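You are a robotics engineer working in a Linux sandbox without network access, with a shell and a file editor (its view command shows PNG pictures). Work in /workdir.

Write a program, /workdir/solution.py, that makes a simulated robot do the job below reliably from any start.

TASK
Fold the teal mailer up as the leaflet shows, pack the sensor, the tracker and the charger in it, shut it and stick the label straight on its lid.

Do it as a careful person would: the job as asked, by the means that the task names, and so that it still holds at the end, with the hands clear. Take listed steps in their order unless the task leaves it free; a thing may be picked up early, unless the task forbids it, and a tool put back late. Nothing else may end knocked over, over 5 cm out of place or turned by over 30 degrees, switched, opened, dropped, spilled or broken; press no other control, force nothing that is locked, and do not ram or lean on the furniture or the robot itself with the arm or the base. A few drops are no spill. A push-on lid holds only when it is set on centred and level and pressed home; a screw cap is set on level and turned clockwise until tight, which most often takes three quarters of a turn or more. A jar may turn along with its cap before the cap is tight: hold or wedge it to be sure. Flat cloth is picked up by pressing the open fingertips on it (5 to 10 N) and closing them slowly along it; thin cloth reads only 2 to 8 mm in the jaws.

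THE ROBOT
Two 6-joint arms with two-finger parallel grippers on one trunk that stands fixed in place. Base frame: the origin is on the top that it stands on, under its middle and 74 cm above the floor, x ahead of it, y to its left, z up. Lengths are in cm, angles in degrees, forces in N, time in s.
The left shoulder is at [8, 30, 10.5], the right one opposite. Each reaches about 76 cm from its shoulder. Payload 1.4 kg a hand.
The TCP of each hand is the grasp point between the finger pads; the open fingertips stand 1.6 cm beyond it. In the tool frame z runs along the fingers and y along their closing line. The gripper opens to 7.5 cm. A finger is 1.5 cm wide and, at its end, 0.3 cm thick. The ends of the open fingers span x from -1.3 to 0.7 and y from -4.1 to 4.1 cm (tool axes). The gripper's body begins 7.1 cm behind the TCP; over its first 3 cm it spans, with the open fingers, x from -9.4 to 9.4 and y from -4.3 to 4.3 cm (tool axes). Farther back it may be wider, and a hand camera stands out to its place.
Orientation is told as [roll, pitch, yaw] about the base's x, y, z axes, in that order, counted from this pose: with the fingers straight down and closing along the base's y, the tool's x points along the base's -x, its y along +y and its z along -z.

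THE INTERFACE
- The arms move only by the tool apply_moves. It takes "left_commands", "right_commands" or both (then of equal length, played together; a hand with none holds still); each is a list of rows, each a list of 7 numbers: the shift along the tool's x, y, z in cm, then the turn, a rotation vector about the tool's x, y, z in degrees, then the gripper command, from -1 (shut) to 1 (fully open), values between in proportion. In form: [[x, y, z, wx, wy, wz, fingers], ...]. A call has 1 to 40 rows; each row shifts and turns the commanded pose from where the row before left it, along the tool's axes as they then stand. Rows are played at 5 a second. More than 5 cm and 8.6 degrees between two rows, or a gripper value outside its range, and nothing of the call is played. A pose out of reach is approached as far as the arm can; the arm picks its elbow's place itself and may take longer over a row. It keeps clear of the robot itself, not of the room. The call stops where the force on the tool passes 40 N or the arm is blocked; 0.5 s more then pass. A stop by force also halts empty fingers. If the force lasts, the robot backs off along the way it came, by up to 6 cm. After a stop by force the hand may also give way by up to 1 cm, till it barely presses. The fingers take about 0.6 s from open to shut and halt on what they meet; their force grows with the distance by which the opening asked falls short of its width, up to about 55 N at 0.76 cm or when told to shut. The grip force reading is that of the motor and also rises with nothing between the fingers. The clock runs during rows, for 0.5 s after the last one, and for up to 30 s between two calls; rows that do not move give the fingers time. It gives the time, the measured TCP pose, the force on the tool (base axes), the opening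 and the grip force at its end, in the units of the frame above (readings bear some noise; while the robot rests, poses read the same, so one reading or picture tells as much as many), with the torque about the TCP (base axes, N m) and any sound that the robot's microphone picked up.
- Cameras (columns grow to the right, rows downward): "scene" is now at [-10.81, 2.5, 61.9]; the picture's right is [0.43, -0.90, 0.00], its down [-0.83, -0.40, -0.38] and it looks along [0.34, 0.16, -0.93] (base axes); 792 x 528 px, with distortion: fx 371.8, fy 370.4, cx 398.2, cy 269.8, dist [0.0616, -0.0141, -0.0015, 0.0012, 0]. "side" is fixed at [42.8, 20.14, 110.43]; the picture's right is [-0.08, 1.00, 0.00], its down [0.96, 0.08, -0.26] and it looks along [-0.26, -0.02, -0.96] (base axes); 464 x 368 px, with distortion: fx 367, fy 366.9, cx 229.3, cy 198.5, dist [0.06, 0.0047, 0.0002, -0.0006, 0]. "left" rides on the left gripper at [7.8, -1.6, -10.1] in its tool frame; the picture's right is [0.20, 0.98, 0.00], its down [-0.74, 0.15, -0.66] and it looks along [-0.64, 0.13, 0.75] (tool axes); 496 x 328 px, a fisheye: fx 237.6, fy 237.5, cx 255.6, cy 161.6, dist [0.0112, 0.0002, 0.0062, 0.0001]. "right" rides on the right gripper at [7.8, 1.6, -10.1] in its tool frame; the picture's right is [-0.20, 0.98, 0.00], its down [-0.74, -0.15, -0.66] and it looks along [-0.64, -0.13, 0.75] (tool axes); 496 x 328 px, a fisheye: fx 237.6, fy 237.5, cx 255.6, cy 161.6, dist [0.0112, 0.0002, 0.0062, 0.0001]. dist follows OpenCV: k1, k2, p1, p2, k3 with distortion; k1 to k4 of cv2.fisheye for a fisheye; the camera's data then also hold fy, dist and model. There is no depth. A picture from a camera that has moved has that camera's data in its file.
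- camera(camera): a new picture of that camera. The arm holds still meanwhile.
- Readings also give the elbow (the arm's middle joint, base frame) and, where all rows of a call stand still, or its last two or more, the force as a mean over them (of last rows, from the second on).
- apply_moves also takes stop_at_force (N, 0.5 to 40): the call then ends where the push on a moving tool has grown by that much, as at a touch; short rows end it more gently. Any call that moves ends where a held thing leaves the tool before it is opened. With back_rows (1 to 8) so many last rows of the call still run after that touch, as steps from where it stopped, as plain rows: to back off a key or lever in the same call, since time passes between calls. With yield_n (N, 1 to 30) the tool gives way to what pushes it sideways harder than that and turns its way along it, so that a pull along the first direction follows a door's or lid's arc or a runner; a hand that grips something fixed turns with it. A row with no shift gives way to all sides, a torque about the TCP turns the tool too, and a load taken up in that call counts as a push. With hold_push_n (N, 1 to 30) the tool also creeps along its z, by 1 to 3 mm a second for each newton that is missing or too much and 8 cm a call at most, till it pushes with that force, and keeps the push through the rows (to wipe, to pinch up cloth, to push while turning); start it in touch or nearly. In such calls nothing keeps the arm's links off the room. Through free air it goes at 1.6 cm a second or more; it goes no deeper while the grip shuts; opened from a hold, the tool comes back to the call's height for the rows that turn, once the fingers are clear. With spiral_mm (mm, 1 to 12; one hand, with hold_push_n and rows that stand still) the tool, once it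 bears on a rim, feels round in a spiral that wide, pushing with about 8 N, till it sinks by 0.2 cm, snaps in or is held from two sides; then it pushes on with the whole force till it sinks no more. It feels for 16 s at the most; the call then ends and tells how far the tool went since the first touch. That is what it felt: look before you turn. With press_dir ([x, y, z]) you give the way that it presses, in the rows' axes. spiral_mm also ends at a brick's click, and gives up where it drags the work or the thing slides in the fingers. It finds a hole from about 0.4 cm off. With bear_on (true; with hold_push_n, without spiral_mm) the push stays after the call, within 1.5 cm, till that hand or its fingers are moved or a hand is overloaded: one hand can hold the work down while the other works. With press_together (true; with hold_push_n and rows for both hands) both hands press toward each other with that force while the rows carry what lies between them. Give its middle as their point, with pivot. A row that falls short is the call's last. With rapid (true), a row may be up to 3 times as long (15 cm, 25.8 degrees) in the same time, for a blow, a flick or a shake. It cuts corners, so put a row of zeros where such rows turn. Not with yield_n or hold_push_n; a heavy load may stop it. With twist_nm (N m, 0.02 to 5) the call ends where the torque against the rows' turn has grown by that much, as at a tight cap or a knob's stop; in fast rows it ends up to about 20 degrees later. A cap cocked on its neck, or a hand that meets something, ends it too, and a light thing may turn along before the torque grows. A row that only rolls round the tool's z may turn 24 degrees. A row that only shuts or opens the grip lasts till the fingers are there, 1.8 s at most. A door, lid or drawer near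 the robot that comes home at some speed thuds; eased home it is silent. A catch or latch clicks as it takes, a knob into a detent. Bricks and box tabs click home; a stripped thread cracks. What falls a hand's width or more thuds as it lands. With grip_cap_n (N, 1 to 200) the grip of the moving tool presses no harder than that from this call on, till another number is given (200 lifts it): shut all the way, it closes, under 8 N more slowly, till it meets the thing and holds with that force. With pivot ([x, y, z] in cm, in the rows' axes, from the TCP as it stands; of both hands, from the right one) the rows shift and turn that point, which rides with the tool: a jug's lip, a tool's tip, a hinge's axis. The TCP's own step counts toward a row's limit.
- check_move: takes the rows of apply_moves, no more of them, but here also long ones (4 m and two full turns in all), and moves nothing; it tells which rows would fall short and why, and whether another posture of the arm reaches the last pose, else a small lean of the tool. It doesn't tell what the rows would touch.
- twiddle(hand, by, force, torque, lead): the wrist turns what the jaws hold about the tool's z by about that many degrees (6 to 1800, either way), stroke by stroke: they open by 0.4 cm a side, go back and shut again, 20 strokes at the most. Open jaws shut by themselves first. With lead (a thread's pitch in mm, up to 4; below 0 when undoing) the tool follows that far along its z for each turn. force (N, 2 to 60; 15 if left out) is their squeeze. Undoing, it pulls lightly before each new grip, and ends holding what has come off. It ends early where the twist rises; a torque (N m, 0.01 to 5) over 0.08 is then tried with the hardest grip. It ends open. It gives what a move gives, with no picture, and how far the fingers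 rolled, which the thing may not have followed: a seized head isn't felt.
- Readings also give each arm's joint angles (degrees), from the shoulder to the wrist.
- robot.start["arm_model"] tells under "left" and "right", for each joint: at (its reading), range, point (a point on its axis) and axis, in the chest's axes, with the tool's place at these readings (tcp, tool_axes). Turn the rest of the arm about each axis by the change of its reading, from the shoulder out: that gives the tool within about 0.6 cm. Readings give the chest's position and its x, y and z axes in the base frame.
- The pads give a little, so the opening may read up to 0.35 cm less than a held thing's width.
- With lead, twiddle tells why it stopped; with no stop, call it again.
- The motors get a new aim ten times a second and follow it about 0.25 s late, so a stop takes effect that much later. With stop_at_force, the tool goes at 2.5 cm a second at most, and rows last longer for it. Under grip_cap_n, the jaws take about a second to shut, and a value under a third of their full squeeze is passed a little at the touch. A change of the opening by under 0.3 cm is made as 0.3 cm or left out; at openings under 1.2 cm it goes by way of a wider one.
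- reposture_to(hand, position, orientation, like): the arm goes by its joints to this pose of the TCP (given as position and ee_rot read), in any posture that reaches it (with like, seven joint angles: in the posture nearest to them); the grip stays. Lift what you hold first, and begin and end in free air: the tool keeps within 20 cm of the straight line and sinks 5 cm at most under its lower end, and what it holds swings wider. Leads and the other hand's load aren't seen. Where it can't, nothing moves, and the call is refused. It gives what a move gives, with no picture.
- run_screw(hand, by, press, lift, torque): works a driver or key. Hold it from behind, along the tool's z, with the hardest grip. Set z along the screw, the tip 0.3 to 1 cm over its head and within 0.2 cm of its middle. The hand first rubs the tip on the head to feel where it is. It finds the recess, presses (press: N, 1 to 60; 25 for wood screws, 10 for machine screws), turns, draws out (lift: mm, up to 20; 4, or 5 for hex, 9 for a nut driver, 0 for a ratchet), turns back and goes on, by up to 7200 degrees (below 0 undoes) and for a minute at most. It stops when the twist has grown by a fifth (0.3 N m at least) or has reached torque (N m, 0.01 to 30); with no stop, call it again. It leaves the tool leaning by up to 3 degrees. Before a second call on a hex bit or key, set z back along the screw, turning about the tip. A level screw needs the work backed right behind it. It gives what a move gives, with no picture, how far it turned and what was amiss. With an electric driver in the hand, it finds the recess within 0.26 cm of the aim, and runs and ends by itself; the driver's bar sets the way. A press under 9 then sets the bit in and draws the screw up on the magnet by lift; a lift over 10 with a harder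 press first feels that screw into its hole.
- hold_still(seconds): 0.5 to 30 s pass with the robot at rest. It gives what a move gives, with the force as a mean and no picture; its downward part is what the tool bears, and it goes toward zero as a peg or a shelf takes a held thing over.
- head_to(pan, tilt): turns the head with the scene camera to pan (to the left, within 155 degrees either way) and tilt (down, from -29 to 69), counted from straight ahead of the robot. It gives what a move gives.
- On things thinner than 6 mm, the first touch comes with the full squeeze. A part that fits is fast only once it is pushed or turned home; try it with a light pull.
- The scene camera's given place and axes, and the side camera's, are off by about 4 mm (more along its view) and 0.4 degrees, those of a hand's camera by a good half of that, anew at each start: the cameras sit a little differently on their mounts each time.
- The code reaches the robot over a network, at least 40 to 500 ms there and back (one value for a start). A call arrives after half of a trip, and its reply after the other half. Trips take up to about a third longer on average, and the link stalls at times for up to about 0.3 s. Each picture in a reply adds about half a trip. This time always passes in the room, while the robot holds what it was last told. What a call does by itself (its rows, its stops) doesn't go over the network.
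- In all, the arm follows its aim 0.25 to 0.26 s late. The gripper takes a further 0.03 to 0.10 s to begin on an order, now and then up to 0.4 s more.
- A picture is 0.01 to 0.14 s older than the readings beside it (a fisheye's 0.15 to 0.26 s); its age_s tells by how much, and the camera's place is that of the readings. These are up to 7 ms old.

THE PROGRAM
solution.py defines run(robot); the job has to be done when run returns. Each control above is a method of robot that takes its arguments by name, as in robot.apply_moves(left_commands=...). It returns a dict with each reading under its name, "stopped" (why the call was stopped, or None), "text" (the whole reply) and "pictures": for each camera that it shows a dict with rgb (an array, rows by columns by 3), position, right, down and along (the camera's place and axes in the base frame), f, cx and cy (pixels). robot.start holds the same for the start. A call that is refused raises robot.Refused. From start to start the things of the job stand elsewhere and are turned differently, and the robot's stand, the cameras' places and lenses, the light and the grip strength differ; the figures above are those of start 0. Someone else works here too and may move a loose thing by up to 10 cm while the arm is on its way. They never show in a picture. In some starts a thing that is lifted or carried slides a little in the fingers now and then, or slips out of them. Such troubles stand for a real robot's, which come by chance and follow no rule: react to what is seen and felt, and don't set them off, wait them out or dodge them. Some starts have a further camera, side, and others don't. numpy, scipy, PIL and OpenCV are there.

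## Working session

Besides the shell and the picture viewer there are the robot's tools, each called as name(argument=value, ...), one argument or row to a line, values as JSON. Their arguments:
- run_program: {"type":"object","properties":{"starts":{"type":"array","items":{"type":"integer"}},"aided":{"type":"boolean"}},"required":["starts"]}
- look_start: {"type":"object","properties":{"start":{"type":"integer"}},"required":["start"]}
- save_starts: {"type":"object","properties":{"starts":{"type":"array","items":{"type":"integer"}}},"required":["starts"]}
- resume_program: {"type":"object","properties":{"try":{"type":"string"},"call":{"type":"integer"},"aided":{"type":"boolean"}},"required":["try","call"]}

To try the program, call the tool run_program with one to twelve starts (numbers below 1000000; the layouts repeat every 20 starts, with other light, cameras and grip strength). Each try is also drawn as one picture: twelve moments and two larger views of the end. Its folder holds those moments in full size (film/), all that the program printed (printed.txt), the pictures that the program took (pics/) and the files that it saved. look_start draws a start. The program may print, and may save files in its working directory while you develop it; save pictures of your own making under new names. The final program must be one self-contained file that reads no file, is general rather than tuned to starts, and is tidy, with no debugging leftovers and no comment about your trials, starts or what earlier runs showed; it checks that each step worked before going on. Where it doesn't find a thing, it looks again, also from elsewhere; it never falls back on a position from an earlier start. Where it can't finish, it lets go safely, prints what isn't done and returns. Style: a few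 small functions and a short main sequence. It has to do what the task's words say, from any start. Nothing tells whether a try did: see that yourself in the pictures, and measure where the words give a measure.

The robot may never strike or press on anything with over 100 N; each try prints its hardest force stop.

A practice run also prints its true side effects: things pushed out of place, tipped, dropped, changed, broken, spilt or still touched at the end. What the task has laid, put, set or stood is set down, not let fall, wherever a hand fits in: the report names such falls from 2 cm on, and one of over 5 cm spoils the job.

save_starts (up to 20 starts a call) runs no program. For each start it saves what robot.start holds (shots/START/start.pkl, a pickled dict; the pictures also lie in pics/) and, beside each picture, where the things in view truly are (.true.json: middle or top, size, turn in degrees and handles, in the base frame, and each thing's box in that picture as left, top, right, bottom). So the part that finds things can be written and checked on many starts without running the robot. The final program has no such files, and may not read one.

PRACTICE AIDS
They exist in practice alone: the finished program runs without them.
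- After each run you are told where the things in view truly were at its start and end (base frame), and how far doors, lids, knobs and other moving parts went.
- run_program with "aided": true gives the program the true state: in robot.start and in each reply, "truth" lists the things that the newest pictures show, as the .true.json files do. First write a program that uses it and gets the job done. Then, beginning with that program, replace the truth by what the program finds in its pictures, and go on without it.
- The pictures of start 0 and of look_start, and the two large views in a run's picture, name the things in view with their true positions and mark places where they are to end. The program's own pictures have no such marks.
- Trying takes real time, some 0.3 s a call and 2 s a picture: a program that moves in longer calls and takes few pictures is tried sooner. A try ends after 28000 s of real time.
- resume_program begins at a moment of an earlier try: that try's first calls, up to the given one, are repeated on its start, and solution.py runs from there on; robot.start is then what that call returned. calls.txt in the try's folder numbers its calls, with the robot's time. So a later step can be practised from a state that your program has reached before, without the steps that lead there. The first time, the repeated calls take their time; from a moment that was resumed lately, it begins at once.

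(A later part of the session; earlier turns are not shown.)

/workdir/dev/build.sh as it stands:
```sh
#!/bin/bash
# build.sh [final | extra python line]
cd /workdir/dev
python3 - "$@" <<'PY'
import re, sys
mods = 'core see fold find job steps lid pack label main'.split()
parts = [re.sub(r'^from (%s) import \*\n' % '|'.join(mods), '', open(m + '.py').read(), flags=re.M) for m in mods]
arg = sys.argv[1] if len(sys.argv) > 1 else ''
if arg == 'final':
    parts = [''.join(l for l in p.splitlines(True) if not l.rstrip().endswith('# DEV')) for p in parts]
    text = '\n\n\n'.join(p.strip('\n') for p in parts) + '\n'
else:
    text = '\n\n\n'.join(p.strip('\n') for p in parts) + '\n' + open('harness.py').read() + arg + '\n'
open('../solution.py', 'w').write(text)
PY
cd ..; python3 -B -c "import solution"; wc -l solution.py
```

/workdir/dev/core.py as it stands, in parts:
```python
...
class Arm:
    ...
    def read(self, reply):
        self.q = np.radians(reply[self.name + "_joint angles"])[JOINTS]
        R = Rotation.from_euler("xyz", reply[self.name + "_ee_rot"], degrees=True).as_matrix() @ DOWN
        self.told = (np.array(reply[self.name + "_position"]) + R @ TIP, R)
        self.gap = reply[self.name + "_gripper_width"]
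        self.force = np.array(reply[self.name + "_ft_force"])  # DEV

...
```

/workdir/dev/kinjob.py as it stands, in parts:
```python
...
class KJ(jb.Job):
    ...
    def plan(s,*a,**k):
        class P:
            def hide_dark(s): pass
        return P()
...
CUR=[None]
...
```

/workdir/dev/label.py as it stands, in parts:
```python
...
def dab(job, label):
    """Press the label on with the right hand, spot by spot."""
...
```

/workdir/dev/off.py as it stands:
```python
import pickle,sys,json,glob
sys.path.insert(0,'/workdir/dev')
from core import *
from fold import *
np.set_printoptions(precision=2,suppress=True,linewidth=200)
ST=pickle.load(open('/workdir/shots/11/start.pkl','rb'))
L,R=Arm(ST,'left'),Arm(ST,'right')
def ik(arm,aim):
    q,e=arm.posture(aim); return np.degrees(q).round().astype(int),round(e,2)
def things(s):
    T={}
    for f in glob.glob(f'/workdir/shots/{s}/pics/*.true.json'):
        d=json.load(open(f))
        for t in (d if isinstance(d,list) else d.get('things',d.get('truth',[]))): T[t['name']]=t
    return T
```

```bash
cd /workdir; cut -c1-200 runs/064_start24/log.txt
```

```text
  F 56 charger scene [  2.7 -18.3  90.4] err [ 0.2 -0.3 -2.6] z 0.9 tilt 0 
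    draw left [-0.37 -0.21 -0.91] 1.9 10
  F 59 charger left [  3.3 -18.6  91.6] err [ 0.8 -0.6 -1.4] z 0.9 tilt 0 
     ! 61 139.1 left hand out of reach, ap: row 1 (row 1: the arm would meet the robot's body; short by 1.0 cm and 1.0 degrees)
     ! 64 141.8 left hand out of reach, ap: row 1 (row 1: the arm would meet the robot's body; short by 1.0 cm and 0.0 degrees)
     ! 66 143.7 left hand out of reach, ap: row 1 (row 1: the arm would meet the robot's body; short by 0.9 cm and 1.0 degrees)
     ! 68 145.6 left hand out of reach, ap: row 1 (row 1: the arm would meet the robot's body; short by 1.3 cm and 1.0 degrees)
     ! 70 147.4 left hand out of reach, ap: row 1 (row 1: the arm would meet the robot's body; short by 2.0 cm and 1.0 degrees)
     ! 72 149.4 left hand out of reach, ap: row 2 (row 2: the arm would meet the robot's body; short by 2.4 cm and 3.0 degrees)
     ! 74 151.4 left hand out of reach, ap: row 2 (row 2: the arm would meet the robot's body; short by 2.1 cm and 3.0 degrees)
     ! 76 153.5 left hand out of reach, ap: row 2 (row 2: the arm would meet the robot's body; short by 0.8 cm and 1.0 degrees)
     ! 78 155.6 left hand out of reach, ap: row 2 (row 2: the arm would meet the robot's body; short by 2.8 cm and 3.0 degrees)
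    80 158.6  l aim [ 17.7 -14.2   1.8] err [ 0.4 -0.5  0.5] [-1. -1.  1.] F [-1. -6.  9.] w 0.0
  l 83 165.7 [1.2] [22.9 17.1 -7.4] err [ 0.1 -0.1 -0.4]
  F 84 charger scene [ 17.  -15.2  94.3] err [-0.1 -0.1  0.3] z 0.9 tilt 0 
  AGAIN 2 the charger lies in the way
  F 85 charger scene [ 17.  -15.2  93. ] err [-0.1 -0.1 -1. ] z 0.9 tilt 0 
  F 88 charger right [ 17.1 -15.4  95.7] err [ 0.  -0.3  1.7] z 0.9 tilt 0 
    90 180.7 charger r aim [ 17.1 -15.4   0.5] err [-0.1 -0.2 -0.1] [-0. -0.  0.] F [ 0. -0.  4.] w 4.32
    96 191.7 down r aim [ 29.7 -28.    0.5] err [ 0.3  0.  -0.1] [ 0. -1.  0.] F [1. 1. 4.] w 4.32
  l 99 196.7 [1.2] [22.9 17.1 -7.4] err [ 0.1 -0.1 -0.4]
  F 100 charger scene [ 30.7 -28.1  -0.9] err [-0.  -0.2  0.1] z 0.9 tilt 0 
== 1.3 the charger lies in the way call 101 t 200.6 cpu 11
```

```bash
cd /workdir
cd dev; timeout 500 python3 kinjob.py 3 2>&1 | tail -15 | cut -c1-160; ./build.sh; cp ../solution.py old/sol065.py; tail -1 ../solution.py
```

```text
## layout 3
   draw [  2.4 -13.5   1.8] [14.96  1.09  0.  ]
   draw [ 11.38 -12.85   1.8 ] [11.62  0.85  0.  ]
  clear_table 395
  raise_walls 492 rz=-0.2@94 arms=1.1@120 lz=-2.5@344 lob=-1.4@375
  fold_ears 770 arms=2.6@673 rob=-0.3@660 lob=-0.3@312
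  roll_sides 356 rz=-2.5@214 lz=-2.5@36 arms=0.3@64 rob=-0.0@27 lob=-0.1@204
  fold_flaps 636 lmiss=-1.7@464 lJ4=1.5@463 arms=1.2@202 lob=-1.1@447 rmiss=-1.7@213 rJ4=1.5@212 rob=-0.6@279
  STUCK pack the label is out of reach
1850 solution.py
```

```bash
cd /workdir/dev; cat label.py main.py
```

```text
from pack import *

LID_TOP, FEEDER_TOP = 6.45, 7.5


def label_axes(slope, skew, twist=0.0):
    """Hand axes in the label's frame for a pinch that bends its end up by slope and sideways by twist."""
    return spin(np.radians([twist, -slope, 0])) @ pointing(way(180 + skew, 0), -way(90 + skew, 0))


def find_label(job):
    """The label on its feeder, with u toward the end that juts out; the left arm first leans out of the way."""
    for spot, arm in (((52, 14, 16), None), ((45, 5, 24), None), ((10, 52, 7.5), job.left)):
        if arm:
            job.peer(arm, spot)
        else:
            job.travel({job.left: Aim(spot, hand(spot[1] - 36, 30), OPEN)})
        label = find_thing("label", job.plan((10, 52), 26, FEEDER_TOP, arm, pan=35))
        job.compare_thing("label", label, arm)  # DEV
        if label:
            label = Frame(label.x, label.y, wrapped(label.yaw, 180))
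            body = [(u, v, z) for u in np.linspace(-10, 1.8, 7) for v in np.linspace(-6, 6, 7) for z in (2, 5, FEEDER_TOP)]
            job.feeder = np.array([label.at(p) for p in body + [(4, v, FEEDER_TOP) for v in range(-3, 4)]])
            return label
    raise Stuck("the label is not to be seen")


def scoop(label, slope, skew, twist):
    """Aims that bring one finger under the label's jutting end, bend that up and close on it."""
    R, wide = label_axes(slope, skew, twist), max(3.8, (0.7 + 1.4 * np.sin(np.radians(slope))) / np.cos(np.radians(slope)))

    def lifted(share, gap):
        tip = (1.6, -skew / 60, FEEDER_TOP) + 2.65 * way(0, -share * slope) - 1.55 * way(0, -slope)
        return label.aim(tip, R, gap, finger=-Z)

    under, out = lifted(0, wide + 1).but(by=min(0, slope / 45 - 1.3) * Z), 0.7 + 1.55 * np.cos(np.radians(slope))
    return [under.but(by=label.axes @ (out + 0.3, 0, 0.5)), under.but(by=label.axes @ (out, 0, 0)), under,
            lifted(0.35, 0.79 * wide), lifted(0.7, 2), lifted(1, 1), lifted(1, 0)]


def choose_grip(arm, label):
    """The flattest and straightest pinch that the arm reaches, and its path up to where the label hangs free."""
    grips = [(slope, skew, twist) for slope in range(15, 71, 5) for skew in range(-45, 31, 15) for twist in (0, 10, -10)]
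    for slope, skew, twist in sorted(grips, key=lambda grip: grip[0] + 0.5 * abs(grip[1]) + 3 * abs(grip[2])):
        path = scoop(label, slope, skew, twist)
        if arm.reaches(path[2::2], 0.3) and arm.posture(path[0])[1] < 0.4 and arm.posture(path[2])[0][4] < np.radians(163):
            with suppress(Stuck):
                return (slope, skew, twist), path + first_reached(arm, (
                    [label.aim((u, -skew / 60, 13.5), label_axes(steep, skew + by, twist))]
                    for u in (3, 5, 7, 10) for by in (0, -15, -30, -50) for steep in (slope + 10, 50, 60, 40)), 0.4)
    raise Stuck("the label is out of reach")


def take_label(job, deeper):
    """Peel the label off, pinching that much deeper than it is seen, and show it to the head camera; tells the skew and where it lies."""
    arm, seen = job.left, find_label(job)
    (slope, skew, twist), path = choose_grip(arm, seen)
    path = [aim.but(by=-deeper * seen.axes[:, 0]) for aim in path]
    print(slope, skew, twist)  # DEV
    job.travel({arm: path[0]})
    job.move({arm: path[1]}, rest=1)
    job.settle([arm])
    job.move({arm: path[2:7]}, 2, rest=4)
    local(job, seen, arm)  # DEV
    job.move({arm: path[7]}, 4)
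    shown = Frame(job.edge - 3, job.box.y + 5, job.box.yaw + 180)
    job.travel({arm: shown.aim((0, 0, 16), label_axes(30, skew))})
    plan = job.plan((shown.x + 3, shown.y), 14, 13)
    plan.hide_dark()
    held = find_held_label(plan, arm.pose()[0], shown.axes @ turn(Y, -30))
    job.compare_held(plan, shown)  # DEV
    if held is None and arm.gap == 0:
        raise Stuck("the label is not in the fingers")
    behind, aside, askew = (1.2, skew / 45, twist * np.sin(np.radians(slope))) if held is None else held
    return skew - askew * (1 if abs(askew) > 7 else 0.6), behind, aside


def on_label(label, u):
    return label.aim((u, 0, LID_TOP), hand(-20, 40), 3)


def dab(job, label):
    """Press the label on with the right hand, spot by spot."""
    for u in (-0.7, 0.6, 1.8, 3, 3.9, -2.2, -3.4):
        touch = on_label(label, u)
        above = touch.but(by=1.2 * Z)
        job.move({job.right: [above, above, touch] + [touch.but(force=-7 * Z)] * 4}, 6)
        local(job, label, job.right)  # DEV
        job.move({job.right: [touch, above]}, 6)
    job.lift(job.right, by=4)


def label_place(box):
    """Where the leaflet shows the label, with u toward the lid's hinge."""
    return Frame(*box.at((0, 1.8, 0))[:2], box.yaw + 180)


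def lay_label(job, deeper):
    """Touch the label's far end down, roll the rest on, and hold it with the other hand while the fingers slide off."""
    (arm, presser), (skew, behind, aside) = job.arms, take_label(job, deeper)
    job.box = job.moved() or job.box
    goal = label_place(job.box)

    def lay(chord, above=0.0):
        return goal.aim((-4.25, -aside, LID_TOP + above) + (8.5 - behind) * way(0, -chord), label_axes(30, skew))

    job.move({arm: lay(50, 1.5)}, 10, rest=1)
    job.settle([arm])
    job.move({arm: [lay(chord) for chord in (50, 42, 36, 29, 22, 15, 8)]}, 4, rest=1)
    press = on_label(goal, -2)
    job.travel({presser: press.but(by=4 * Z)})
    job.move({presser: [press, press.but(force=-6 * Z)]}, 6, rest=1)
    local(job, goal, arm, presser)  # DEV
    job.move({arm: arm.aim.but(gap=0.8)}, rest=2)
    job.move({arm: arm.aim.but(by=goal.axes @ (3.5, 0, 0))}, 3, rest=1)
    job.lift(arm)
    job.aside(arm)
    job.lift(presser, by=1.2)
    dab(job, goal)


def label_on_lid(job):
    label, goal = find_thing("label", job.plan((job.box.x, job.box.y), 16, LID_TOP)), label_place(job.box)
    job.compare_thing("label", label, None)  # DEV
    return label and Frame(label.x, label.y, goal.yaw + wrapped(label.yaw - goal.yaw, 180))


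def press_again(job, label):
    job.travel({job.right: on_label(label, 0).but(by=4 * Z)})
    dab(job, label)


def stick_label(job):
    """Lay the label on the lid, and press it on once more if that was cut short or it has come to lie beside its place."""
    depths = [0.1, 0.5, 0.9, -0.3]

    def lay_or_press():
        label = label_on_lid(job)
        if label:
            press_again(job, label)
        else:
            lay_label(job, depths.pop(0))

    job.insist(lay_or_press, lambda: label_on_lid(job), "the label is not on the lid", tries=len(depths))
    label = label_on_lid(job)
    if label and label.differs(label_place(job.box), 1.5, 7):
        press_again(job, label)
        job.aside()
    if not label or label.differs(label_place(job.box), 4, 7):
        raise Stuck("the label does not lie straight on the lid")
from label import *

STEPS = [(survey, "finding the mailer"), (clear_table, "making room"), (raise_walls, "raising the front and back walls"),
         (fold_ears, "turning the ears in"), (roll_sides, "locking the side walls"), (fold_flaps, "creasing the lid's flaps"),
         (pack, "packing the sensor, the tracker and the charger"), (shut, "shutting the lid"), (stick_label, "sticking the label on")]


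def run(robot):
    job = Job(robot)
    for done, (step, _) in enumerate(STEPS):
        try:
            step(job)
        except (Stuck, robot.Refused) as why:
            print(f"Stopped: {why}. Not done: {'; '.join(what for _, what in STEPS[done:])}.")
            with suppress(Stuck, robot.Refused):
                job.let_go()
                job.aside()
            return
    print("The mailer is folded, packed, shut and labelled.")
```

```bash
cd /workdir/dev; cat kinjob.py | cut -c1-220; grep -nE "label|^[0-9]+ -?[0-9]+ -?[0-9]+$" ../runs/058_start103/log.txt | cut -c1-150; diff old/label058.py label.py | head -80
```

```text
"""Kinematics-only stand-in: reports reach, joint margins and clearances of a step."""
from off import *
import core, job as jb, steps, lid, pack, label, main, builtins
from find import SIZES
class Fake:
    start=ST; n=0
class KJ(jb.Job):
    carrying=False
    def travel(s,*a,**k):
        s.mode='T'; s.ob=cKDTree(s.obstacles()); super().travel(*a,**k); s.mode=''
    mode=''
    def __init__(s,box,folds=None,things=None):
        super().__init__(Fake()); s.edge=34; s.box=box; s.folds=dict(folds or {}); s.things=things or {}; s.reset(); s.aside(); s.reset(); s.look()
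    def reset(s): s.w={}; s.t=0
    def wait(s,t): s.t+=int(5*t)
    def look(s): pass
    def glimpse(s,loose): return s.box,{}
    def find(s,name): return s.things[name]
    def plan(s,*a,**k):
        class P:
            def hide_dark(s): pass
        return P()
    def allows(s,*a): return True
    def compare_thing(s,*a): pass
    def compare_held(s,*a): pass
    def mark(s,k,v):
        if v<s.w.get(k,(1e9,))[0]: s.w[k]=(v,s.t)
    def play(s,ticks,**o):
        for tick in ticks:
            s.t+=1
            for arm,aim in tick.items():
                arm.worst=0; arm.command(aim); arm.q=arm.goal-arm.zero-arm.sag(arm.goal); arm.gap=aim.gap or (4 if s.carrying else .2); n=arm.name[0]
                d=np.degrees(arm.goal); lim=np.degrees(arm.limits); m=np.minimum(d-lim[:,0],lim[:,1]-d)
                s.mark(n+'miss',-arm.worst); s.mark(n+'clr',arm.clearance(arm.goal))
                for j in range(6): s.mark(f'{n}J{j+1}',m[j])
                c,r=arm.balls(arm.goal,aim.gap); B=list(range(14))
                if s.mode: s.mark(n+'Tob',(s.ob.query(c[:-8])[0]-r[:-8]).min())
                s.mark(n+'z',(c[B,2]-r[B]).min())
                if s.t%3==0: s.mark(n+'ob',(np.linalg.norm(c[B,None]-s.obstacles(),axis=2)-r[B,None]).min())
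            (c,r),(c2,r2)=s.left.balls(s.left.goal),s.right.balls(s.right.goal); B=list(range(14))
            s.mark('arms',(np.linalg.norm(c[B,None]-c2[B],axis=2)-r[B,None]-r2[B]).min())
        s.clicks=2
        return len(ticks),None
    def report(s,tag=''):
        lim={'miss':-.15,'clr':1.0,'z':0.3,'ob':0.0,'Tob':2.0,'rms':4}
        print(tag,s.t,*[f'{k}={v:.1f}@{t}' for k,(v,t) in s.w.items() if v<lim.get(k[1:],2.5)]); s.reset()
CUR=[None]
for m in (steps,lid,pack,label,jb): m.truth=m.show=m.local=lambda *a,**k:None
for m in (steps,label,lid,pack): m.close_on_card=lambda j,a,p:j.move({a:p},8,rest=3); m.print=lambda *a,**k:None
pack.choose_grip,pack.find_label=label.choose_grip,label.find_label
pack.find_thing=lambda name,plan:None
label.find_thing=lambda name,plan:CUR[0].box.__class__(*CUR[0].box.at((0,1.8,0))[:2],CUR[0].box.yaw)
label.find_held_label=lambda plan,tip,axes:(1.4,0,0)
label.label_on_feeder=lambda job,arm=None:job.things["label"]
_park=pack.park
def park(job,name):
    job.drawn=False; _park(job,name)
    if not job.drawn: job.things[name]=pack.parking(job,name)
_drag=pack.drag
def drag(job,arm,press,shift):
    _drag(job,arm,press,shift); job.drawn=True; print('   draw',press.p,shift)
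    for n,t in job.things.items():
        if np.hypot(t.x-press.p[0],t.y-press.p[1])<1: job.things[n]=Frame(t.x+.6*shift[0],t.y+.6*shift[1],t.yaw)
pack.drag=drag
pack.park=park
BOXED={'front':90,'back':90,'lid':-40,**{(n,s):90 for n in HALF_PANELS for s in (1,-1)},'tuck':75}
def layout(s):
    T=things(s); m=T['teal mailer']
    j=KJ(Frame(*m['centre'][:2],wrapped(m['yaw']-90)),{},{n:Frame(*T[n]['centre'][:2],T[n]['yaw']-90*(n=='label')) for n in SIZES}); CUR[0]=j
    return j
if __name__=='__main__':
    for s in map(int,sys.argv[1:]):
        j=layout(s); print('## layout',s)
        for step,_ in main.STEPS[1:]:
            j.carrying=step.__name__ in ('clear_table','pack')
            try: step(j); j.report('  '+step.__name__)
            except Stuck as e: print('  STUCK',step.__name__,e); break
139:  F 370 label scene [  4.4  49.3 153.6] err [ 0.1  0.2 -0.4] z 7.5 tilt 0 
180:  F 477 label scene [  4.4  49.3 153.5] err [ 0.1  0.2 -0.5] z 7.5 tilt 0 
181:30 0 0
195:  F 515 label scene [ 27.3  -4.  121.2] err [ 0.1 -0.  -0.8] z 6.4 tilt 2 
196:== 8.1 the label is not on the lid call 516 t 1126.4 cpu 89
197:  F 517 label scene [ 27.3  -4.  121. ] err [ 0.1 -0.  -1. ] z 6.4 tilt 2 
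198:== 9.0 stick_label call 518 t 1128.0 cpu 90
11,16d10
< def label_on_feeder(job, arm=None):
<     label = find_thing("label", job.plan((10, 52), 26, FEEDER_TOP, arm, pan=35))
<     job.compare_thing("label", label, arm)  # DEV
<     return label
< 
< 
24c18,19
<         label = label_on_feeder(job, arm)
---
>         label = find_thing("label", job.plan((10, 52), 26, FEEDER_TOP, arm, pan=35))
>         job.compare_thing("label", label, arm)  # DEV
59,60c54,55
< def take_label(job):
<     """Peel the label off and show it to the head camera; tells the pinch's skew and where the label lies in it."""
---
> def take_label(job, deeper):
>     """Peel the label off, pinching that much deeper than it is seen, and show it to the head camera; tells the skew and where it lies."""
62a58
>     path = [aim.but(by=-deeper * seen.axes[:, 0]) for aim in path]
76,77c72,73
<     if held is None and label_on_feeder(job):
<         raise Stuck("the label has stayed on the feeder")
---
>     if held is None and arm.gap == 0:
>         raise Stuck("the label is not in the fingers")
102c98
< def lay_label(job):
---
> def lay_label(job, deeper):
104c100
<     (arm, presser), (skew, behind, aside) = job.arms, take_label(job)
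---
>     (arm, presser), (skew, behind, aside) = job.arms, take_label(job, deeper)
131a128,132
> def press_again(job, label):
>     job.travel({job.right: on_label(label, 0).but(by=4 * Z)})
>     dab(job, label)
> 
> 
133,134c134,144
<     """Lay the label on the lid, and press it on once more if it has come to lie beside its place."""
<     job.insist(lambda: lay_label(job), lambda: label_on_lid(job), "the label is not on the lid")
---
>     """Lay the label on the lid, and press it on once more if that was cut short or it has come to lie beside its place."""
>     depths = [0.1, 0.5, 0.9, -0.3]
> 
>     def lay_or_press():
>         label = label_on_lid(job)
>         if label:
>             press_again(job, label)
>         else:
>             lay_label(job, depths.pop(0))
> 
>     job.insist(lay_or_press, lambda: label_on_lid(job), "the label is not on the lid", tries=len(depths))
137,138c147
<         job.travel({job.right: on_label(label, 0).but(by=4 * Z)})
<         dab(job, label)
---
>         press_again(job, label)
```

```bash
cd /workdir/dev; python3 - <<'E'
s=open('kinjob.py').read()
s=s.replace("        class P:\n","        class P:\n            feeder=k.get('pan')==35\n")
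s=s.replace("label.find_thing=lambda name,plan:CUR[0].box","label.find_thing=lambda name,plan:CUR[0].things['label'] if plan.feeder else None if not getattr(CUR[0],'laid',0) else CUR[0].box")
s=s.replace('label.label_on_feeder=lambda job,arm=None:job.things["label"]\n','_dab=label.dab\ndef dab(job,l): _dab(job,l); job.laid=1\nlabel.dab=dab\n')
open('kinjob.py','w').write(s)
E
timeout 550 python3 kinjob.py 3 2>&1 | tail -5 | cut -c1-160
```

```text
  roll_sides 356 rz=-2.5@214 lz=-2.5@36 arms=0.3@64 rob=-0.0@27 lob=-0.1@204
  fold_flaps 636 lmiss=-1.7@464 lJ4=1.5@463 arms=1.2@202 lob=-1.1@447 rmiss=-1.7@213 rJ4=1.5@212 rob=-0.6@279
  pack 420 rob=-0.8@156
  shut 175 lob=-1.4@57
  stick_label 314 lclr=0.3@54 lTob=1.1@45 arms=4.0@153
```

run_program(
  starts=[113,114,115,116,117,118,119,120,121,122,123,124],
  aided=true,
)

```text
start 113: the program ran to its end; ended at 1188 s after 563 calls; force stops 0; side effects: none; picture: runs/065_start113/film.png
truly, at the start (base frame, cm): teal mailer middle [22.9, 23.3, 0.2], turned 99.0 degrees; sensor middle [13.6, -3.0, 0.9], turned 76.0 degrees; teal mailer inside top [22.5, 23.2, 0.3], turned 99.0 degrees; tracker middle [19.8, -13.6, 0.9], turned 101.0 degrees; charger middle [5.4, -13.5, 0.9], turned 108.0 degrees; label middle [9.3, 58.4, 7.5], turned 89.0 degrees; teal mailer front wall middle [31.6, 24.7, 0.2], turned to 0.0 degrees (shut 90.0, open 0.0); teal mailer right front ear middle [29.6, 36.5, 0.2], turned to -0.0 degrees (shut 90.0, open 0.0); teal mailer left front ear middle [33.4, 12.9, 0.2], turned to -0.0 degrees (shut 90.0, open 0.0); teal mailer right outer wall middle [20.8, 36.1, 0.2], turned to -0.0 degrees (shut 90.0, open 0.0); teal mailer right wall top middle [20.3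, 39.6, 0.2], turned to 0.0 degrees (shut 90.0, open 0.0); teal mailer left outer wall middle [25.0, 10.5, 0.2], turned to -0.0 degrees (shut 90.0, open 0.0); teal mailer right inner wall middle [19.7, 43.0, 0.2], turned to 0.0 degrees (shut 90.0, open 0.0); teal mailer left wall top middle [25.6, 7.0, 0.2], turned to 0.0 degrees (shut 90.0, open 0.0); teal mailer back wall middle [14.2, 21.9, 0.2], turned to -0.0 degrees (shut 90.0, open 0.0); teal mailer right back ear middle [12.5, 33.8, 0.2], turned to 0.0 degrees (shut 90.0, open 0.0)
truly, at the end (base frame, cm): teal mailer middle [25.6, -5.8, 0.2], turned 36.0 degrees; sensor middle [29.7, -2.1, 1.2], turned -54.0 degrees; teal mailer inside top [25.3, -5.4, 0.3], turned 36.0 degrees; charger middle [20.9, -8.1, 1.2], turned 125.0 degrees; label middle [27.0, -4.5, 6.4], turned -144.0 degrees; teal mailer left front ear middle [19.8, -14.0, 3.2], turned to 89.5 degrees (shut 90.0, open 0.0); teal mailer front wall middle [28.9, -10.3, 3.3], turned to 89.4 degrees (shut 90.0, open 0.0); teal mailer tuck flap middle [28.7, -10.1, 3.2], turned to 88.1 degrees (shut 90.0, open 0.0); teal mailer left wall top middle [17.9, -11.4, 6.5], turned to 85.0 degrees (shut 90.0, open 0.0); teal mailer left lid wing middle [18.5, -10.8, 3.9], turned to 91.0 degrees (shut 90.0, open 0.0); teal mailer left outer wall middle [17.6, -11.6, 3.3], turned to 89.6 degrees (shut 90.0, open 0.0); teal mailer left inner wall middle [18.2, -11.2, 3.4], turned to 94.4 degrees (shut 90.0, open 0.0); teal mailer lid middle [25.5, -5.7, 6.2], turned to 91.4 degrees (shut 90.0, open 0.0); teal mailer left back ear middle [16.1, -8.9, 3.1], turned to 89.5 degrees (shut 90.0, open 0.0); teal mailer right back ear middle [31.4, 2.4, 3.1], turned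 to 89.5 degrees (shut 90.0, open 0.0); teal mailer right front ear middle [35.1, -2.7, 3.2], turned to 89.5 degrees (shut 90.0, open 0.0)
truly, parts that move: teal mailer front wall turns from 90 (shut) to 0 (open) degrees: 0 at the start, 0 to 150.8 on the way, 89.4 at the end; teal mailer right front ear turns from 90 (shut) to 0 (open) degrees: -0 at the start, -43.6 to 157.3 on the way, 89.5 at the end; teal mailer left front ear turns from 90 (shut) to 0 (open) degrees: -0 at the start, -43.6 to 156.5 on the way, 89.5 at the end; teal mailer right outer wall turns from 90 (shut) to 0 (open) degrees: -0 at the start, -0.4 to 90.5 on the way, 89.6 at the end; teal mailer right wall top turns from 90 (shut) to 0 (open) degrees: 0 at the start, 0 to 98.9 on the way, 86.6 at the end; teal mailer left outer wall turns from 90 (shut) to 0 (open) degrees: -0 at the start, -0.1 to 90.5 on the way, 89.6 at the end; teal mailer right inner wall turns from 90 (shut) to 0 (open) degrees: 0 at the start, 0 to 97.9 on the way, 92.8 at the end; teal mailer left wall top turns from 90 (shut) to 0 (open) degrees: 0 at the start, 0 to 99.2 on the way, 85 at the end

start 114: the program ran to its end; ended at 1182 s after 545 calls; force stops 1, the hardest at 40 N; side effects: none; picture: runs/065_start114/film.png
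truly, at the start (base frame, cm): teal mailer middle [23.5, 13.0, 0.2], turned 101.0 degrees; sensor middle [26.9, -18.1, 0.9], turned 127.0 degrees; teal mailer inside top [23.1, 12.9, 0.3], turned 101.0 degrees; tracker middle [17.2, -13.2, 0.9], turned 103.0 degrees; charger middle [7.6, -14.6, 0.9], turned 119.0 degrees; label middle [3.7, 45.2, 7.5], turned 58.0 degrees; teal mailer right front ear middle [29.7, 26.4, 0.2], turned to -0.0 degrees (shut 90.0, open 0.0); teal mailer front wall middle [32.1, 14.7, 0.2], turned to 0.0 degrees (shut 90.0, open 0.0); teal mailer right outer wall middle [21.0, 25.8, 0.2], turned to -0.0 degrees (shut 90.0, open 0.0); teal mailer right wall top middle [20.3, 29.2, 0.2], turned to 0.0 degrees (shut 90.0, open 0.0); teal mailer right inner wall middle [19.7, 32.6, 0.2], turned to 0.0 degrees (shut 90.0, open 0.0); teal mailer left inner wall middle [27.2, -6.5, 0.2], turned to 0.0 degrees (shut 90.0, open 0.0); teal mailer left front ear middle [34.2, 2.9, 0.2], turned to -0.0 degrees (shut 90.0, open 0.0); teal mailer right back ear middle [12.7, 23.1, 0.2], turned to 0.0 degrees (shut 90.0, open 0.0); teal mailer left wall top middle [26.6, -3.2, 0.2], turned to 0.0 degrees (shut 90.0, open 0.0); teal mailer back wall middle [14.8, 11.3, 0.2], turned to -0.0 degrees (shut 90.0, open 0.0)
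truly, at the end (base frame, cm): teal mailer middle [26.0, -5.6, 0.2], turned 20.0 degrees; sensor middle [30.6, -3.1, 1.2], turned -70.0 degrees; teal mailer inside top [25.8, -5.2, 0.3], turned 20.0 degrees; label middle [27.4, -4.2, 6.4], turned -158.0 degrees; teal mailer front wall middle [27.9, -10.9, 3.3], turned to 89.4 degrees (shut 90.0, open 0.0); teal mailer tuck flap middle [27.8, -10.6, 3.2], turned to 88.1 degrees (shut 90.0, open 0.0); teal mailer left front ear middle [18.1, -11.9, 3.2], turned to 89.5 degrees (shut 90.0, open 0.0); teal mailer lid middle [25.9, -5.5, 6.2], turned to 91.5 degrees (shut 90.0, open 0.0); teal mailer left wall top middle [17.0, -8.9, 6.5], turned to 87.6 degrees (shut 90.0, open 0.0); teal mailer right front ear middle [36.0, -5.3, 3.2], turned to 89.5 degrees (shut 90.0, open 0.0); teal mailer left lid wing middle [17.7, -8.5, 3.9], turned to 89.2 degrees (shut 90.0, open 0.0); teal mailer left inner wall middle [17.4, -8.8, 3.4], turned to 91.8 degrees (shut 90.0, open 0.0); teal mailer left outer wall middle [16.7, -9.0, 3.3], turned to 89.6 degrees (shut 90.0, open 0.0); teal mailer right wall top middle [34.9, -2.3, 6.5], turned to 87.4 degrees (shut 90.0, open 0.0); teal mailer right lid wing middle [34.0, -2.5, 3.9], turned to 91.6 degrees (shut 90.0, open 0.0); teal mailer right inner wall middle [34.5, -2.4, 3.4], turned to 91.9 degrees (shut 90.0, open 0.0)
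truly, parts that move: teal mailer right front ear turns from 90 (shut) to 0 (open) degrees: -0 at the start, -68.4 to 157.4 on the way, 89.5 at the end; teal mailer front wall turns from 90 (shut) to 0 (open) degrees: 0 at the start, 0 to 158 on the way, 89.4 at the end; teal mailer right outer wall turns from 90 (shut) to 0 (open) degrees: -0 at the start, -0.4 to 90.5 on the way, 89.6 at the end; teal mailer right wall top turns from 90 (shut) to 0 (open) degrees: 0 at the start, 0 to 98.9 on the way, 87.4 at the end; teal mailer right inner wall turns from 90 (shut) to 0 (open) degrees: 0 at the start, 0 to 96.5 on the way, 91.9 at the end; teal mailer left inner wall turns from 90 (shut) to 0 (open) degrees: 0 at the start, 0 to 95.1 on the way, 91.8 at the end; teal mailer left front ear turns from 90 (shut) to 0 (open) degrees: -0 at the start, -68.4 to 155.8 on the way, 89.5 at the end; teal mailer right back ear turns from 90 (shut) to 0 (open) degrees: 0 at the start, -77 to 156.2 on the way, 89.5 at the end

start 115: the program ran to its end; ended at 1111 s after 520 calls; force stops 0; side effects: none; picture: runs/065_start115/film.png
truly, at the start (base frame, cm): teal mailer middle [19.3, 23.1, 0.2], turned 102.0 degrees; sensor middle [24.6, -13.9, 0.9], turned 71.0 degrees; teal mailer inside top [18.9, 23.0, 0.3], turned 102.0 degrees; tracker middle [15.6, -9.8, 0.9], turned 90.0 degrees; charger middle [7.4, -7.8, 0.9], turned 101.0 degrees; label middle [7.7, 57.5, 7.5], turned 51.0 degrees; teal mailer front wall middle [27.9, 24.8, 0.2], turned to 0.0 degrees (shut 90.0, open 0.0); teal mailer right front ear middle [25.4, 36.6, 0.2], turned to -0.0 degrees (shut 90.0, open 0.0); teal mailer left front ear middle [30.2, 13.1, 0.2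], turned to -0.0 degrees (shut 90.0, open 0.0); teal mailer right outer wall middle [16.7, 35.8, 0.2], turned to -0.0 degrees (shut 90.0, open 0.0); teal mailer right wall top middle [16.0, 39.2, 0.2], turned to 0.0 degrees (shut 90.0, open 0.0); teal mailer left outer wall middle [22.0, 10.3, 0.2], turned to -0.0 degrees (shut 90.0, open 0.0); teal mailer right inner wall middle [15.3, 42.5, 0.2], turned to 0.0 degrees (shut 90.0, open 0.0); teal mailer left wall top middle [22.7, 6.9, 0.2], turned to 0.0 degrees (shut 90.0, open 0.0); teal mailer back wall middle [10.7, 21.3, 0.2], turned to -0.0 degrees (shut 90.0, open 0.0); teal mailer left inner wall middle [23.4, 3.6, 0.2], turned to 0.0 degrees (shut 90.0, open 0.0)
truly, at the end (base frame, cm): teal mailer middle [25.8, -5.6, 0.2], turned 35.0 degrees; sensor middle [29.8, -1.8, 1.2], turned -56.0 degrees; teal mailer inside top [25.6, -5.3, 0.3], turned 35.0 degrees; charger middle [21.4, -8.1, 1.2], turned 123.0 degrees; label middle [27.3, -4.3, 6.4], turned -146.0 degrees; teal mailer left front ear middle [19.8, -13.6, 3.2], turned to 89.5 degrees (shut 90.0, open 0.0); teal mailer front wall middle [29.0, -10.3, 3.3], turned to 89.4 degrees (shut 90.0, open 0.0); teal mailer tuck flap middle [28.9, -10.0, 3.2], turned to 88.1 degrees (shut 90.0, open 0.0); teal mailer left wall top middle [18.0, -11.0, 6.5], turned to 86.3 degrees (shut 90.0, open 0.0); teal mailer left lid wing middle [18.6, -10.4, 3.9], turned to 90.9 degrees (shut 90.0, open 0.0); teal mailer left outer wall middle [17.7, -11.2, 3.3], turned to 89.6 degrees (shut 90.0, open 0.0); teal mailer left inner wall middle [18.3, -10.8, 3.4], turned to 93.0 degrees (shut 90.0, open 0.0); teal mailer lid middle [25.8, -5.5, 6.2], turned to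 91.5 degrees (shut 90.0, open 0.0); teal mailer left back ear middle [16.2, -8.5, 3.1], turned to 89.5 degrees (shut 90.0, open 0.0); teal mailer right back ear middle [31.9, 2.4, 3.1], turned to 89.5 degrees (shut 90.0, open 0.0); teal mailer right front ear middle [35.4, -2.8, 3.2], turned to 89.5 degrees (shut 90.0, open 0.0)
truly, parts that move: teal mailer front wall turns from 90 (shut) to 0 (open) degrees: 0 at the start, 0 to 157.4 on the way, 89.4 at the end; teal mailer right front ear turns from 90 (shut) to 0 (open) degrees: -0 at the start, -66.4 to 156.3 on the way, 89.5 at the end; teal mailer left front ear turns from 90 (shut) to 0 (open) degrees: -0 at the start, -66.4 to 157.5 on the way, 89.5 at the end; teal mailer right outer wall turns from 90 (shut) to 0 (open) degrees: -0 at the start, -0.6 to 90.5 on the way, 89.6 at the end; teal mailer right wall top turns from 90 (shut) to 0 (open) degrees: 0 at the start, 0 to 98.5 on the way, 86.4 at the end; teal mailer left outer wall turns from 90 (shut) to 0 (open) degrees: -0 at the start, -0.1 to 90.5 on the way, 89.6 at the end; teal mailer right inner wall turns from 90 (shut) to 0 (open) degrees: 0 at the start, 0 to 100.3 on the way, 93 at the end; teal mailer left wall top turns from 90 (shut) to 0 (open) degrees: 0 at the start, 0 to 99 on the way, 86.3 at the end

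start 116: the program ran to its end; ended at 1073 s after 492 calls; force stops 0; side effects: none; picture: runs/065_start116/film.png
truly, at the start (base frame, cm): teal mailer middle [24.6, 16.6, 0.2], turned 85.0 degrees; sensor middle [26.8, -14.4, 0.9], turned 126.0 degrees; teal mailer inside top [24.2, 16.7, 0.3], turned 85.0 degrees; tracker middle [16.7, -15.7, 0.9], turned 87.0 degrees; charger middle [7.0, -9.6, 0.9], turned 128.0 degrees; label middle [-0.7, 49.0, 7.5], turned 57.0 degrees; teal mailer right front ear middle [34.4, 27.8, 0.2], turned to -0.0 degrees (shut 90.0, open 0.0); teal mailer right outer wall middle [25.8, 29.6, 0.2], turned to -0.0 degrees (shut 90.0, open 0.0); teal mailer right wall top middle [26.2, 33.0, 0.2], turned to 0.0 degrees (shut 90.0, open 0.0); teal mailer front wall middle [33.3, 15.8, 0.2], turned to -0.0 degrees (shut 90.0, open 0.0); teal mailer right inner wall middle [26.5, 36.5, 0.2], turned to 0.0 degrees (shut 90.0, open 0.0); teal mailer right back ear middle [17.1, 29.4, 0.2], turned to 0.0 degrees (shut 90.0, open 0.0); teal mailer left front ear middle [32.1, 3.9, 0.2], turned to -0.0 degrees (shut 90.0, open 0.0); teal mailer back wall middle [15.8, 17.5, 0.2], turned to -0.0 degrees (shut 90.0, open 0.0); teal mailer left outer wall middle [23.4, 3.7, 0.2], turned to -0.0 degrees (shut 90.0, open 0.0); teal mailer left inner wall middle [22.7, -3.2, 0.2], turned to 0.0 degrees (shut 90.0, open 0.0)
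truly, at the end (base frame, cm): teal mailer middle [26.0, -5.7, 0.2], turned 6.0 degrees; sensor middle [31.4, -4.3, 1.2], turned -84.0 degrees; teal mailer inside top [25.9, -5.3, 0.3], turned 6.0 degrees; charger middle [20.7, -5.5, 1.2], turned 95.0 degrees; label middle [27.1, -5.3, 6.4], turned -175.0 degrees; teal mailer front wall middle [26.6, -11.3, 3.3], turned to 89.5 degrees (shut 90.0, open 0.0); teal mailer tuck flap middle [26.5, -11.0, 3.2], turned to 88.1 degrees (shut 90.0, open 0.0); teal mailer right front ear middle [35.7, -7.8, 3.2], turned to 89.5 degrees (shut 90.0, open 0.0); teal mailer lid middle [26.0, -5.6, 6.2], turned to 91.5 degrees (shut 90.0, open 0.0); teal mailer right wall top middle [35.4, -4.7, 6.5], turned to 85.0 degrees (shut 90.0, open 0.0); teal mailer left front ear middle [16.8, -9.8, 3.2], turned to 89.5 degrees (shut 90.0, open 0.0); teal mailer right lid wing middle [34.6, -4.6, 3.9], turned to 90.4 degrees (shut 90.0, open 0.0); teal mailer right inner wall middle [35.0, -4.7, 3.4], turned to 94.4 degrees (shut 90.0, open 0.0); teal mailer right outer wall middle [35.8, -4.6, 3.3], turned to 89.6 degrees (shut 90.0, open 0.0); teal mailer left wall top middle [16.5, -6.6, 6.5], turned to 85.5 degrees (shut 90.0, open 0.0); teal mailer left lid wing middle [17.3, -6.4, 3.9], turned to 91.0 degrees (shut 90.0, open 0.0)
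truly, parts that move: teal mailer right front ear turns from 90 (shut) to 0 (open) degrees: -0 at the start, -71.4 to 156.6 on the way, 89.5 at the end; teal mailer right outer wall turns from 90 (shut) to 0 (open) degrees: -0 at the start, -0.4 to 90.5 on the way, 89.6 at the end; teal mailer right wall top turns from 90 (shut) to 0 (open) degrees: 0 at the start, 0 to 98.7 on the way, 85 at the end; teal mailer front wall turns from 90 (shut) to 0 (open) degrees: -0 at the start, -0 to 158.9 on the way, 89.5 at the end; teal mailer right inner wall turns from 90 (shut) to 0 (open) degrees: 0 at the start, 0 to 97.8 on the way, 94.4 at the end; teal mailer right back ear turns from 90 (shut) to 0 (open) degrees: 0 at the start, -76.8 to 157 on the way, 89.5 at the end; teal mailer left front ear turns from 90 (shut) to 0 (open) degrees: -0 at the start, -71.4 to 156.3 on the way, 89.5 at the end; teal mailer back wall turns from 90 (shut) to 0 (open) degrees: -0 at the start, -0 to 160.6 on the way, 90.9 at the end

start 117: the program ran to its end; ended at 1300 s after 522 calls; force stops 0; side effects: none; picture: runs/065_start117/film.png
truly, at the start (base frame, cm): teal mailer middle [21.2, 16.1, 0.2], turned 100.0 degrees; sensor middle [28.4, -13.7, 0.9], turned 85.0 degrees; teal mailer inside top [20.8, 16.0, 0.3], turned 100.0 degrees; tracker middle [12.0, -10.0, 0.9], turned 80.0 degrees; charger middle [4.0, -14.8, 0.9], turned 74.0 degrees; label middle [9.1, 49.6, 7.5], turned 72.0 degrees; teal mailer right front ear middle [27.6, 29.4, 0.2], turned to -0.0 degrees (shut 90.0, open 0.0); teal mailer front wall middle [29.8, 17.6, 0.2], turned to 0.0 degrees (shut 90.0, open 0.0); teal mailer right outer wall middle [18.9, 28.9,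 0.2], turned to -0.0 degrees (shut 90.0, open 0.0); teal mailer right wall top middle [18.3, 32.3, 0.2], turned to 0.0 degrees (shut 90.0, open 0.0); teal mailer right inner wall middle [17.7, 35.7, 0.2], turned to 0.0 degrees (shut 90.0, open 0.0); teal mailer left front ear middle [31.8, 5.8, 0.2], turned to -0.0 degrees (shut 90.0, open 0.0); teal mailer right back ear middle [10.5, 26.3, 0.2], turned to 0.0 degrees (shut 90.0, open 0.0); teal mailer left inner wall middle [24.7, -3.5, 0.2], turned to 0.0 degrees (shut 90.0, open 0.0); teal mailer left outer wall middle [23.5, 3.3, 0.2], turned to -0.0 degrees (shut 90.0, open 0.0); teal mailer back wall middle [12.5, 14.5, 0.2], turned to -0.0 degrees (shut 90.0, open 0.0)
truly, at the end (base frame, cm): teal mailer middle [26.1, -5.6, 0.2], turned 35.0 degrees; sensor middle [30.4, -1.5, 1.2], turned 125.0 degrees; teal mailer inside top [25.8, -5.2, 0.3], turned 35.0 degrees; charger middle [21.2, -7.2, 1.2], turned 125.0 degrees; label middle [27.2, -4.9, 6.4], turned -147.0 degrees; teal mailer left front ear middle [20.0, -13.6, 3.2], turned to 89.5 degrees (shut 90.0, open 0.0); teal mailer front wall middle [29.3, -10.2, 3.3], turned to 89.4 degrees (shut 90.0, open 0.0); teal mailer tuck flap middle [29.1, -10.0, 3.2], turned to 88.1 degrees (shut 90.0, open 0.0); teal mailer left wall top middle [18.2, -11.0, 6.5], turned to 86.3 degrees (shut 90.0, open 0.0); teal mailer left lid wing middle [18.9, -10.4, 3.9], turned to 90.6 degrees (shut 90.0, open 0.0); teal mailer left outer wall middle [18.0, -11.1, 3.3], turned to 89.6 degrees (shut 90.0, open 0.0); teal mailer left inner wall middle [18.5, -10.7, 3.4], turned to 93.0 degrees (shut 90.0, open 0.0); teal mailer lid middle [26.0, -5.5, 6.2], turned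 to 91.4 degrees (shut 90.0, open 0.0); teal mailer left back ear middle [16.5, -8.4, 3.1], turned to 89.5 degrees (shut 90.0, open 0.0); teal mailer right front ear middle [35.7, -2.8, 3.2], turned to 89.5 degrees (shut 90.0, open 0.0); teal mailer right back ear middle [32.1, 2.4, 3.1], turned to 89.5 degrees (shut 90.0, open 0.0)
truly, parts that move: teal mailer right front ear turns from 90 (shut) to 0 (open) degrees: -0 at the start, -62.8 to 156.7 on the way, 89.5 at the end; teal mailer front wall turns from 90 (shut) to 0 (open) degrees: 0 at the start, 0 to 156.2 on the way, 89.4 at the end; teal mailer right outer wall turns from 90 (shut) to 0 (open) degrees: -0 at the start, -0.8 to 90.5 on the way, 89.6 at the end; teal mailer right wall top turns from 90 (shut) to 0 (open) degrees: 0 at the start, 0 to 98 on the way, 87 at the end; teal mailer right inner wall turns from 90 (shut) to 0 (open) degrees: 0 at the start, 0 to 101.4 on the way, 92.4 at the end; teal mailer left front ear turns from 90 (shut) to 0 (open) degrees: -0 at the start, -62.8 to 157.2 on the way, 89.5 at the end; teal mailer right back ear turns from 90 (shut) to 0 (open) degrees: 0 at the start, -75.4 to 157.3 on the way, 89.5 at the end; teal mailer left inner wall turns from 90 (shut) to 0 (open) degrees: 0 at the start, -0.1 to 107.9 on the way, 93 at the end

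start 118: the program ran to its end; ended at 1137 s after 529 calls; force stops 0; side effects: none; picture: runs/065_start118/film.png
truly, at the start (base frame, cm): teal mailer middle [21.7, 17.7, 0.2], turned 119.0 degrees; sensor middle [27.8, -10.9, 0.9], turned 96.0 degrees; teal mailer inside top [21.4, 17.5, 0.3], turned 119.0 degrees; tracker middle [20.3, -13.6, 0.9], turned 99.0 degrees; charger middle [3.3, -13.9, 0.9], turned 69.0 degrees; label middle [19.6, 56.1, 7.5], turned 70.0 degrees; teal mailer front wall middle [29.4, 21.9, 0.2], turned to 0.0 degrees (shut 90.0, open 0.0); teal mailer right front ear middle [23.6, 32.4, 0.2], turned to -0.0 degrees (shut 90.0, open 0.0); teal mailer left front ear middle [35.1, 11.3, 0.2], turned to -0.0 degrees (shut 90.0, open 0.0); teal mailer right outer wall middle [15.5, 29.1, 0.2], turned to -0.0 degrees (shut 90.0, open 0.0); teal mailer left outer wall middle [28.0, 6.3, 0.2], turned to -0.0 degrees (shut 90.0, open 0.0); teal mailer left wall top middle [29.6, 3.2, 0.2], turned to 0.0 degrees (shut 90.0, open 0.0); teal mailer right inner wall middle [12.2, 35.2, 0.2], turned to 0.0 degrees (shut 90.0, open 0.0); teal mailer left inner wall middle [31.3, 0.2, 0.2], turned to 0.0 degrees (shut 90.0, open 0.0); teal mailer back wall middle [14.0, 13.5, 0.2], turned to -0.0 degrees (shut 90.0, open 0.0); teal mailer right back ear middle [8.4, 24.1, 0.2], turned to 0.0 degrees (shut 90.0, open 0.0)
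truly, at the end (base frame, cm): teal mailer middle [26.1, -5.7, 0.2], turned 35.0 degrees; sensor middle [30.2, -2.1, 1.2], turned -55.0 degrees; teal mailer inside top [25.9, -5.3, 0.3], turned 35.0 degrees; charger middle [21.3, -8.2, 1.2], turned 124.0 degrees; label middle [27.2, -4.6, 6.4], turned -146.0 degrees; teal mailer left front ear middle [20.1, -13.7, 3.2], turned to 89.5 degrees (shut 90.0, open 0.0); teal mailer front wall middle [29.3, -10.3, 3.3], turned to 89.4 degrees (shut 90.0, open 0.0); teal mailer tuck flap middle [29.2, -10.1, 3.2], turned to 88.1 degrees (shut 90.0, open 0.0); teal mailer left wall top middle [18.3, -11.1, 6.5], turned to 86.2 degrees (shut 90.0, open 0.0); teal mailer left lid wing middle [18.9, -10.5, 3.9], turned to 90.0 degrees (shut 90.0, open 0.0); teal mailer left outer wall middle [18.0, -11.3, 3.3], turned to 89.6 degrees (shut 90.0, open 0.0); teal mailer left inner wall middle [18.6, -10.9, 3.4], turned to 93.2 degrees (shut 90.0, open 0.0); teal mailer lid middle [26.1, -5.6, 6.2], turned to 91.5 degrees (shut 90.0, open 0.0); label feeder middle [15.8, 57.5, 3.8], turned 70.0 degrees; teal mailer left back ear middle [16.5, -8.6, 3.1], turned to 89.5 degrees (shut 90.0, open 0.0); teal mailer right front ear middle [35.7, -2.8, 3.2], turned to 89.5 degrees (shut 90.0, open 0.0)
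truly, parts that move: teal mailer front wall turns from 90 (shut) to 0 (open) degrees: 0 at the start, 0 to 154.1 on the way, 89.4 at the end; teal mailer right front ear turns from 90 (shut) to 0 (open) degrees: -0 at the start, -55.8 to 156.7 on the way, 89.5 at the end; teal mailer left front ear turns from 90 (shut) to 0 (open) degrees: -0 at the start, -55.8 to 156.9 on the way, 89.5 at the end; teal mailer right outer wall turns from 90 (shut) to 0 (open) degrees: -0 at the start, -0.4 to 90.5 on the way, 89.6 at the end; teal mailer left outer wall turns from 90 (shut) to 0 (open) degrees: -0 at the start, -0.1 to 90.5 on the way, 89.6 at the end; teal mailer left wall top turns from 90 (shut) to 0 (open) degrees: 0 at the start, 0 to 99.2 on the way, 86.2 at the end; teal mailer right inner wall turns from 90 (shut) to 0 (open) degrees: 0 at the start, 0 to 101.9 on the way, 94.4 at the end; teal mailer left inner wall turns from 90 (shut) to 0 (open) degrees: 0 at the start, 0 to 97.8 on the way, 93.2 at the end

start 119: the program ran to its end; ended at 1122 s after 523 calls; force stops 0; side effects: none; picture: runs/065_start119/film.png
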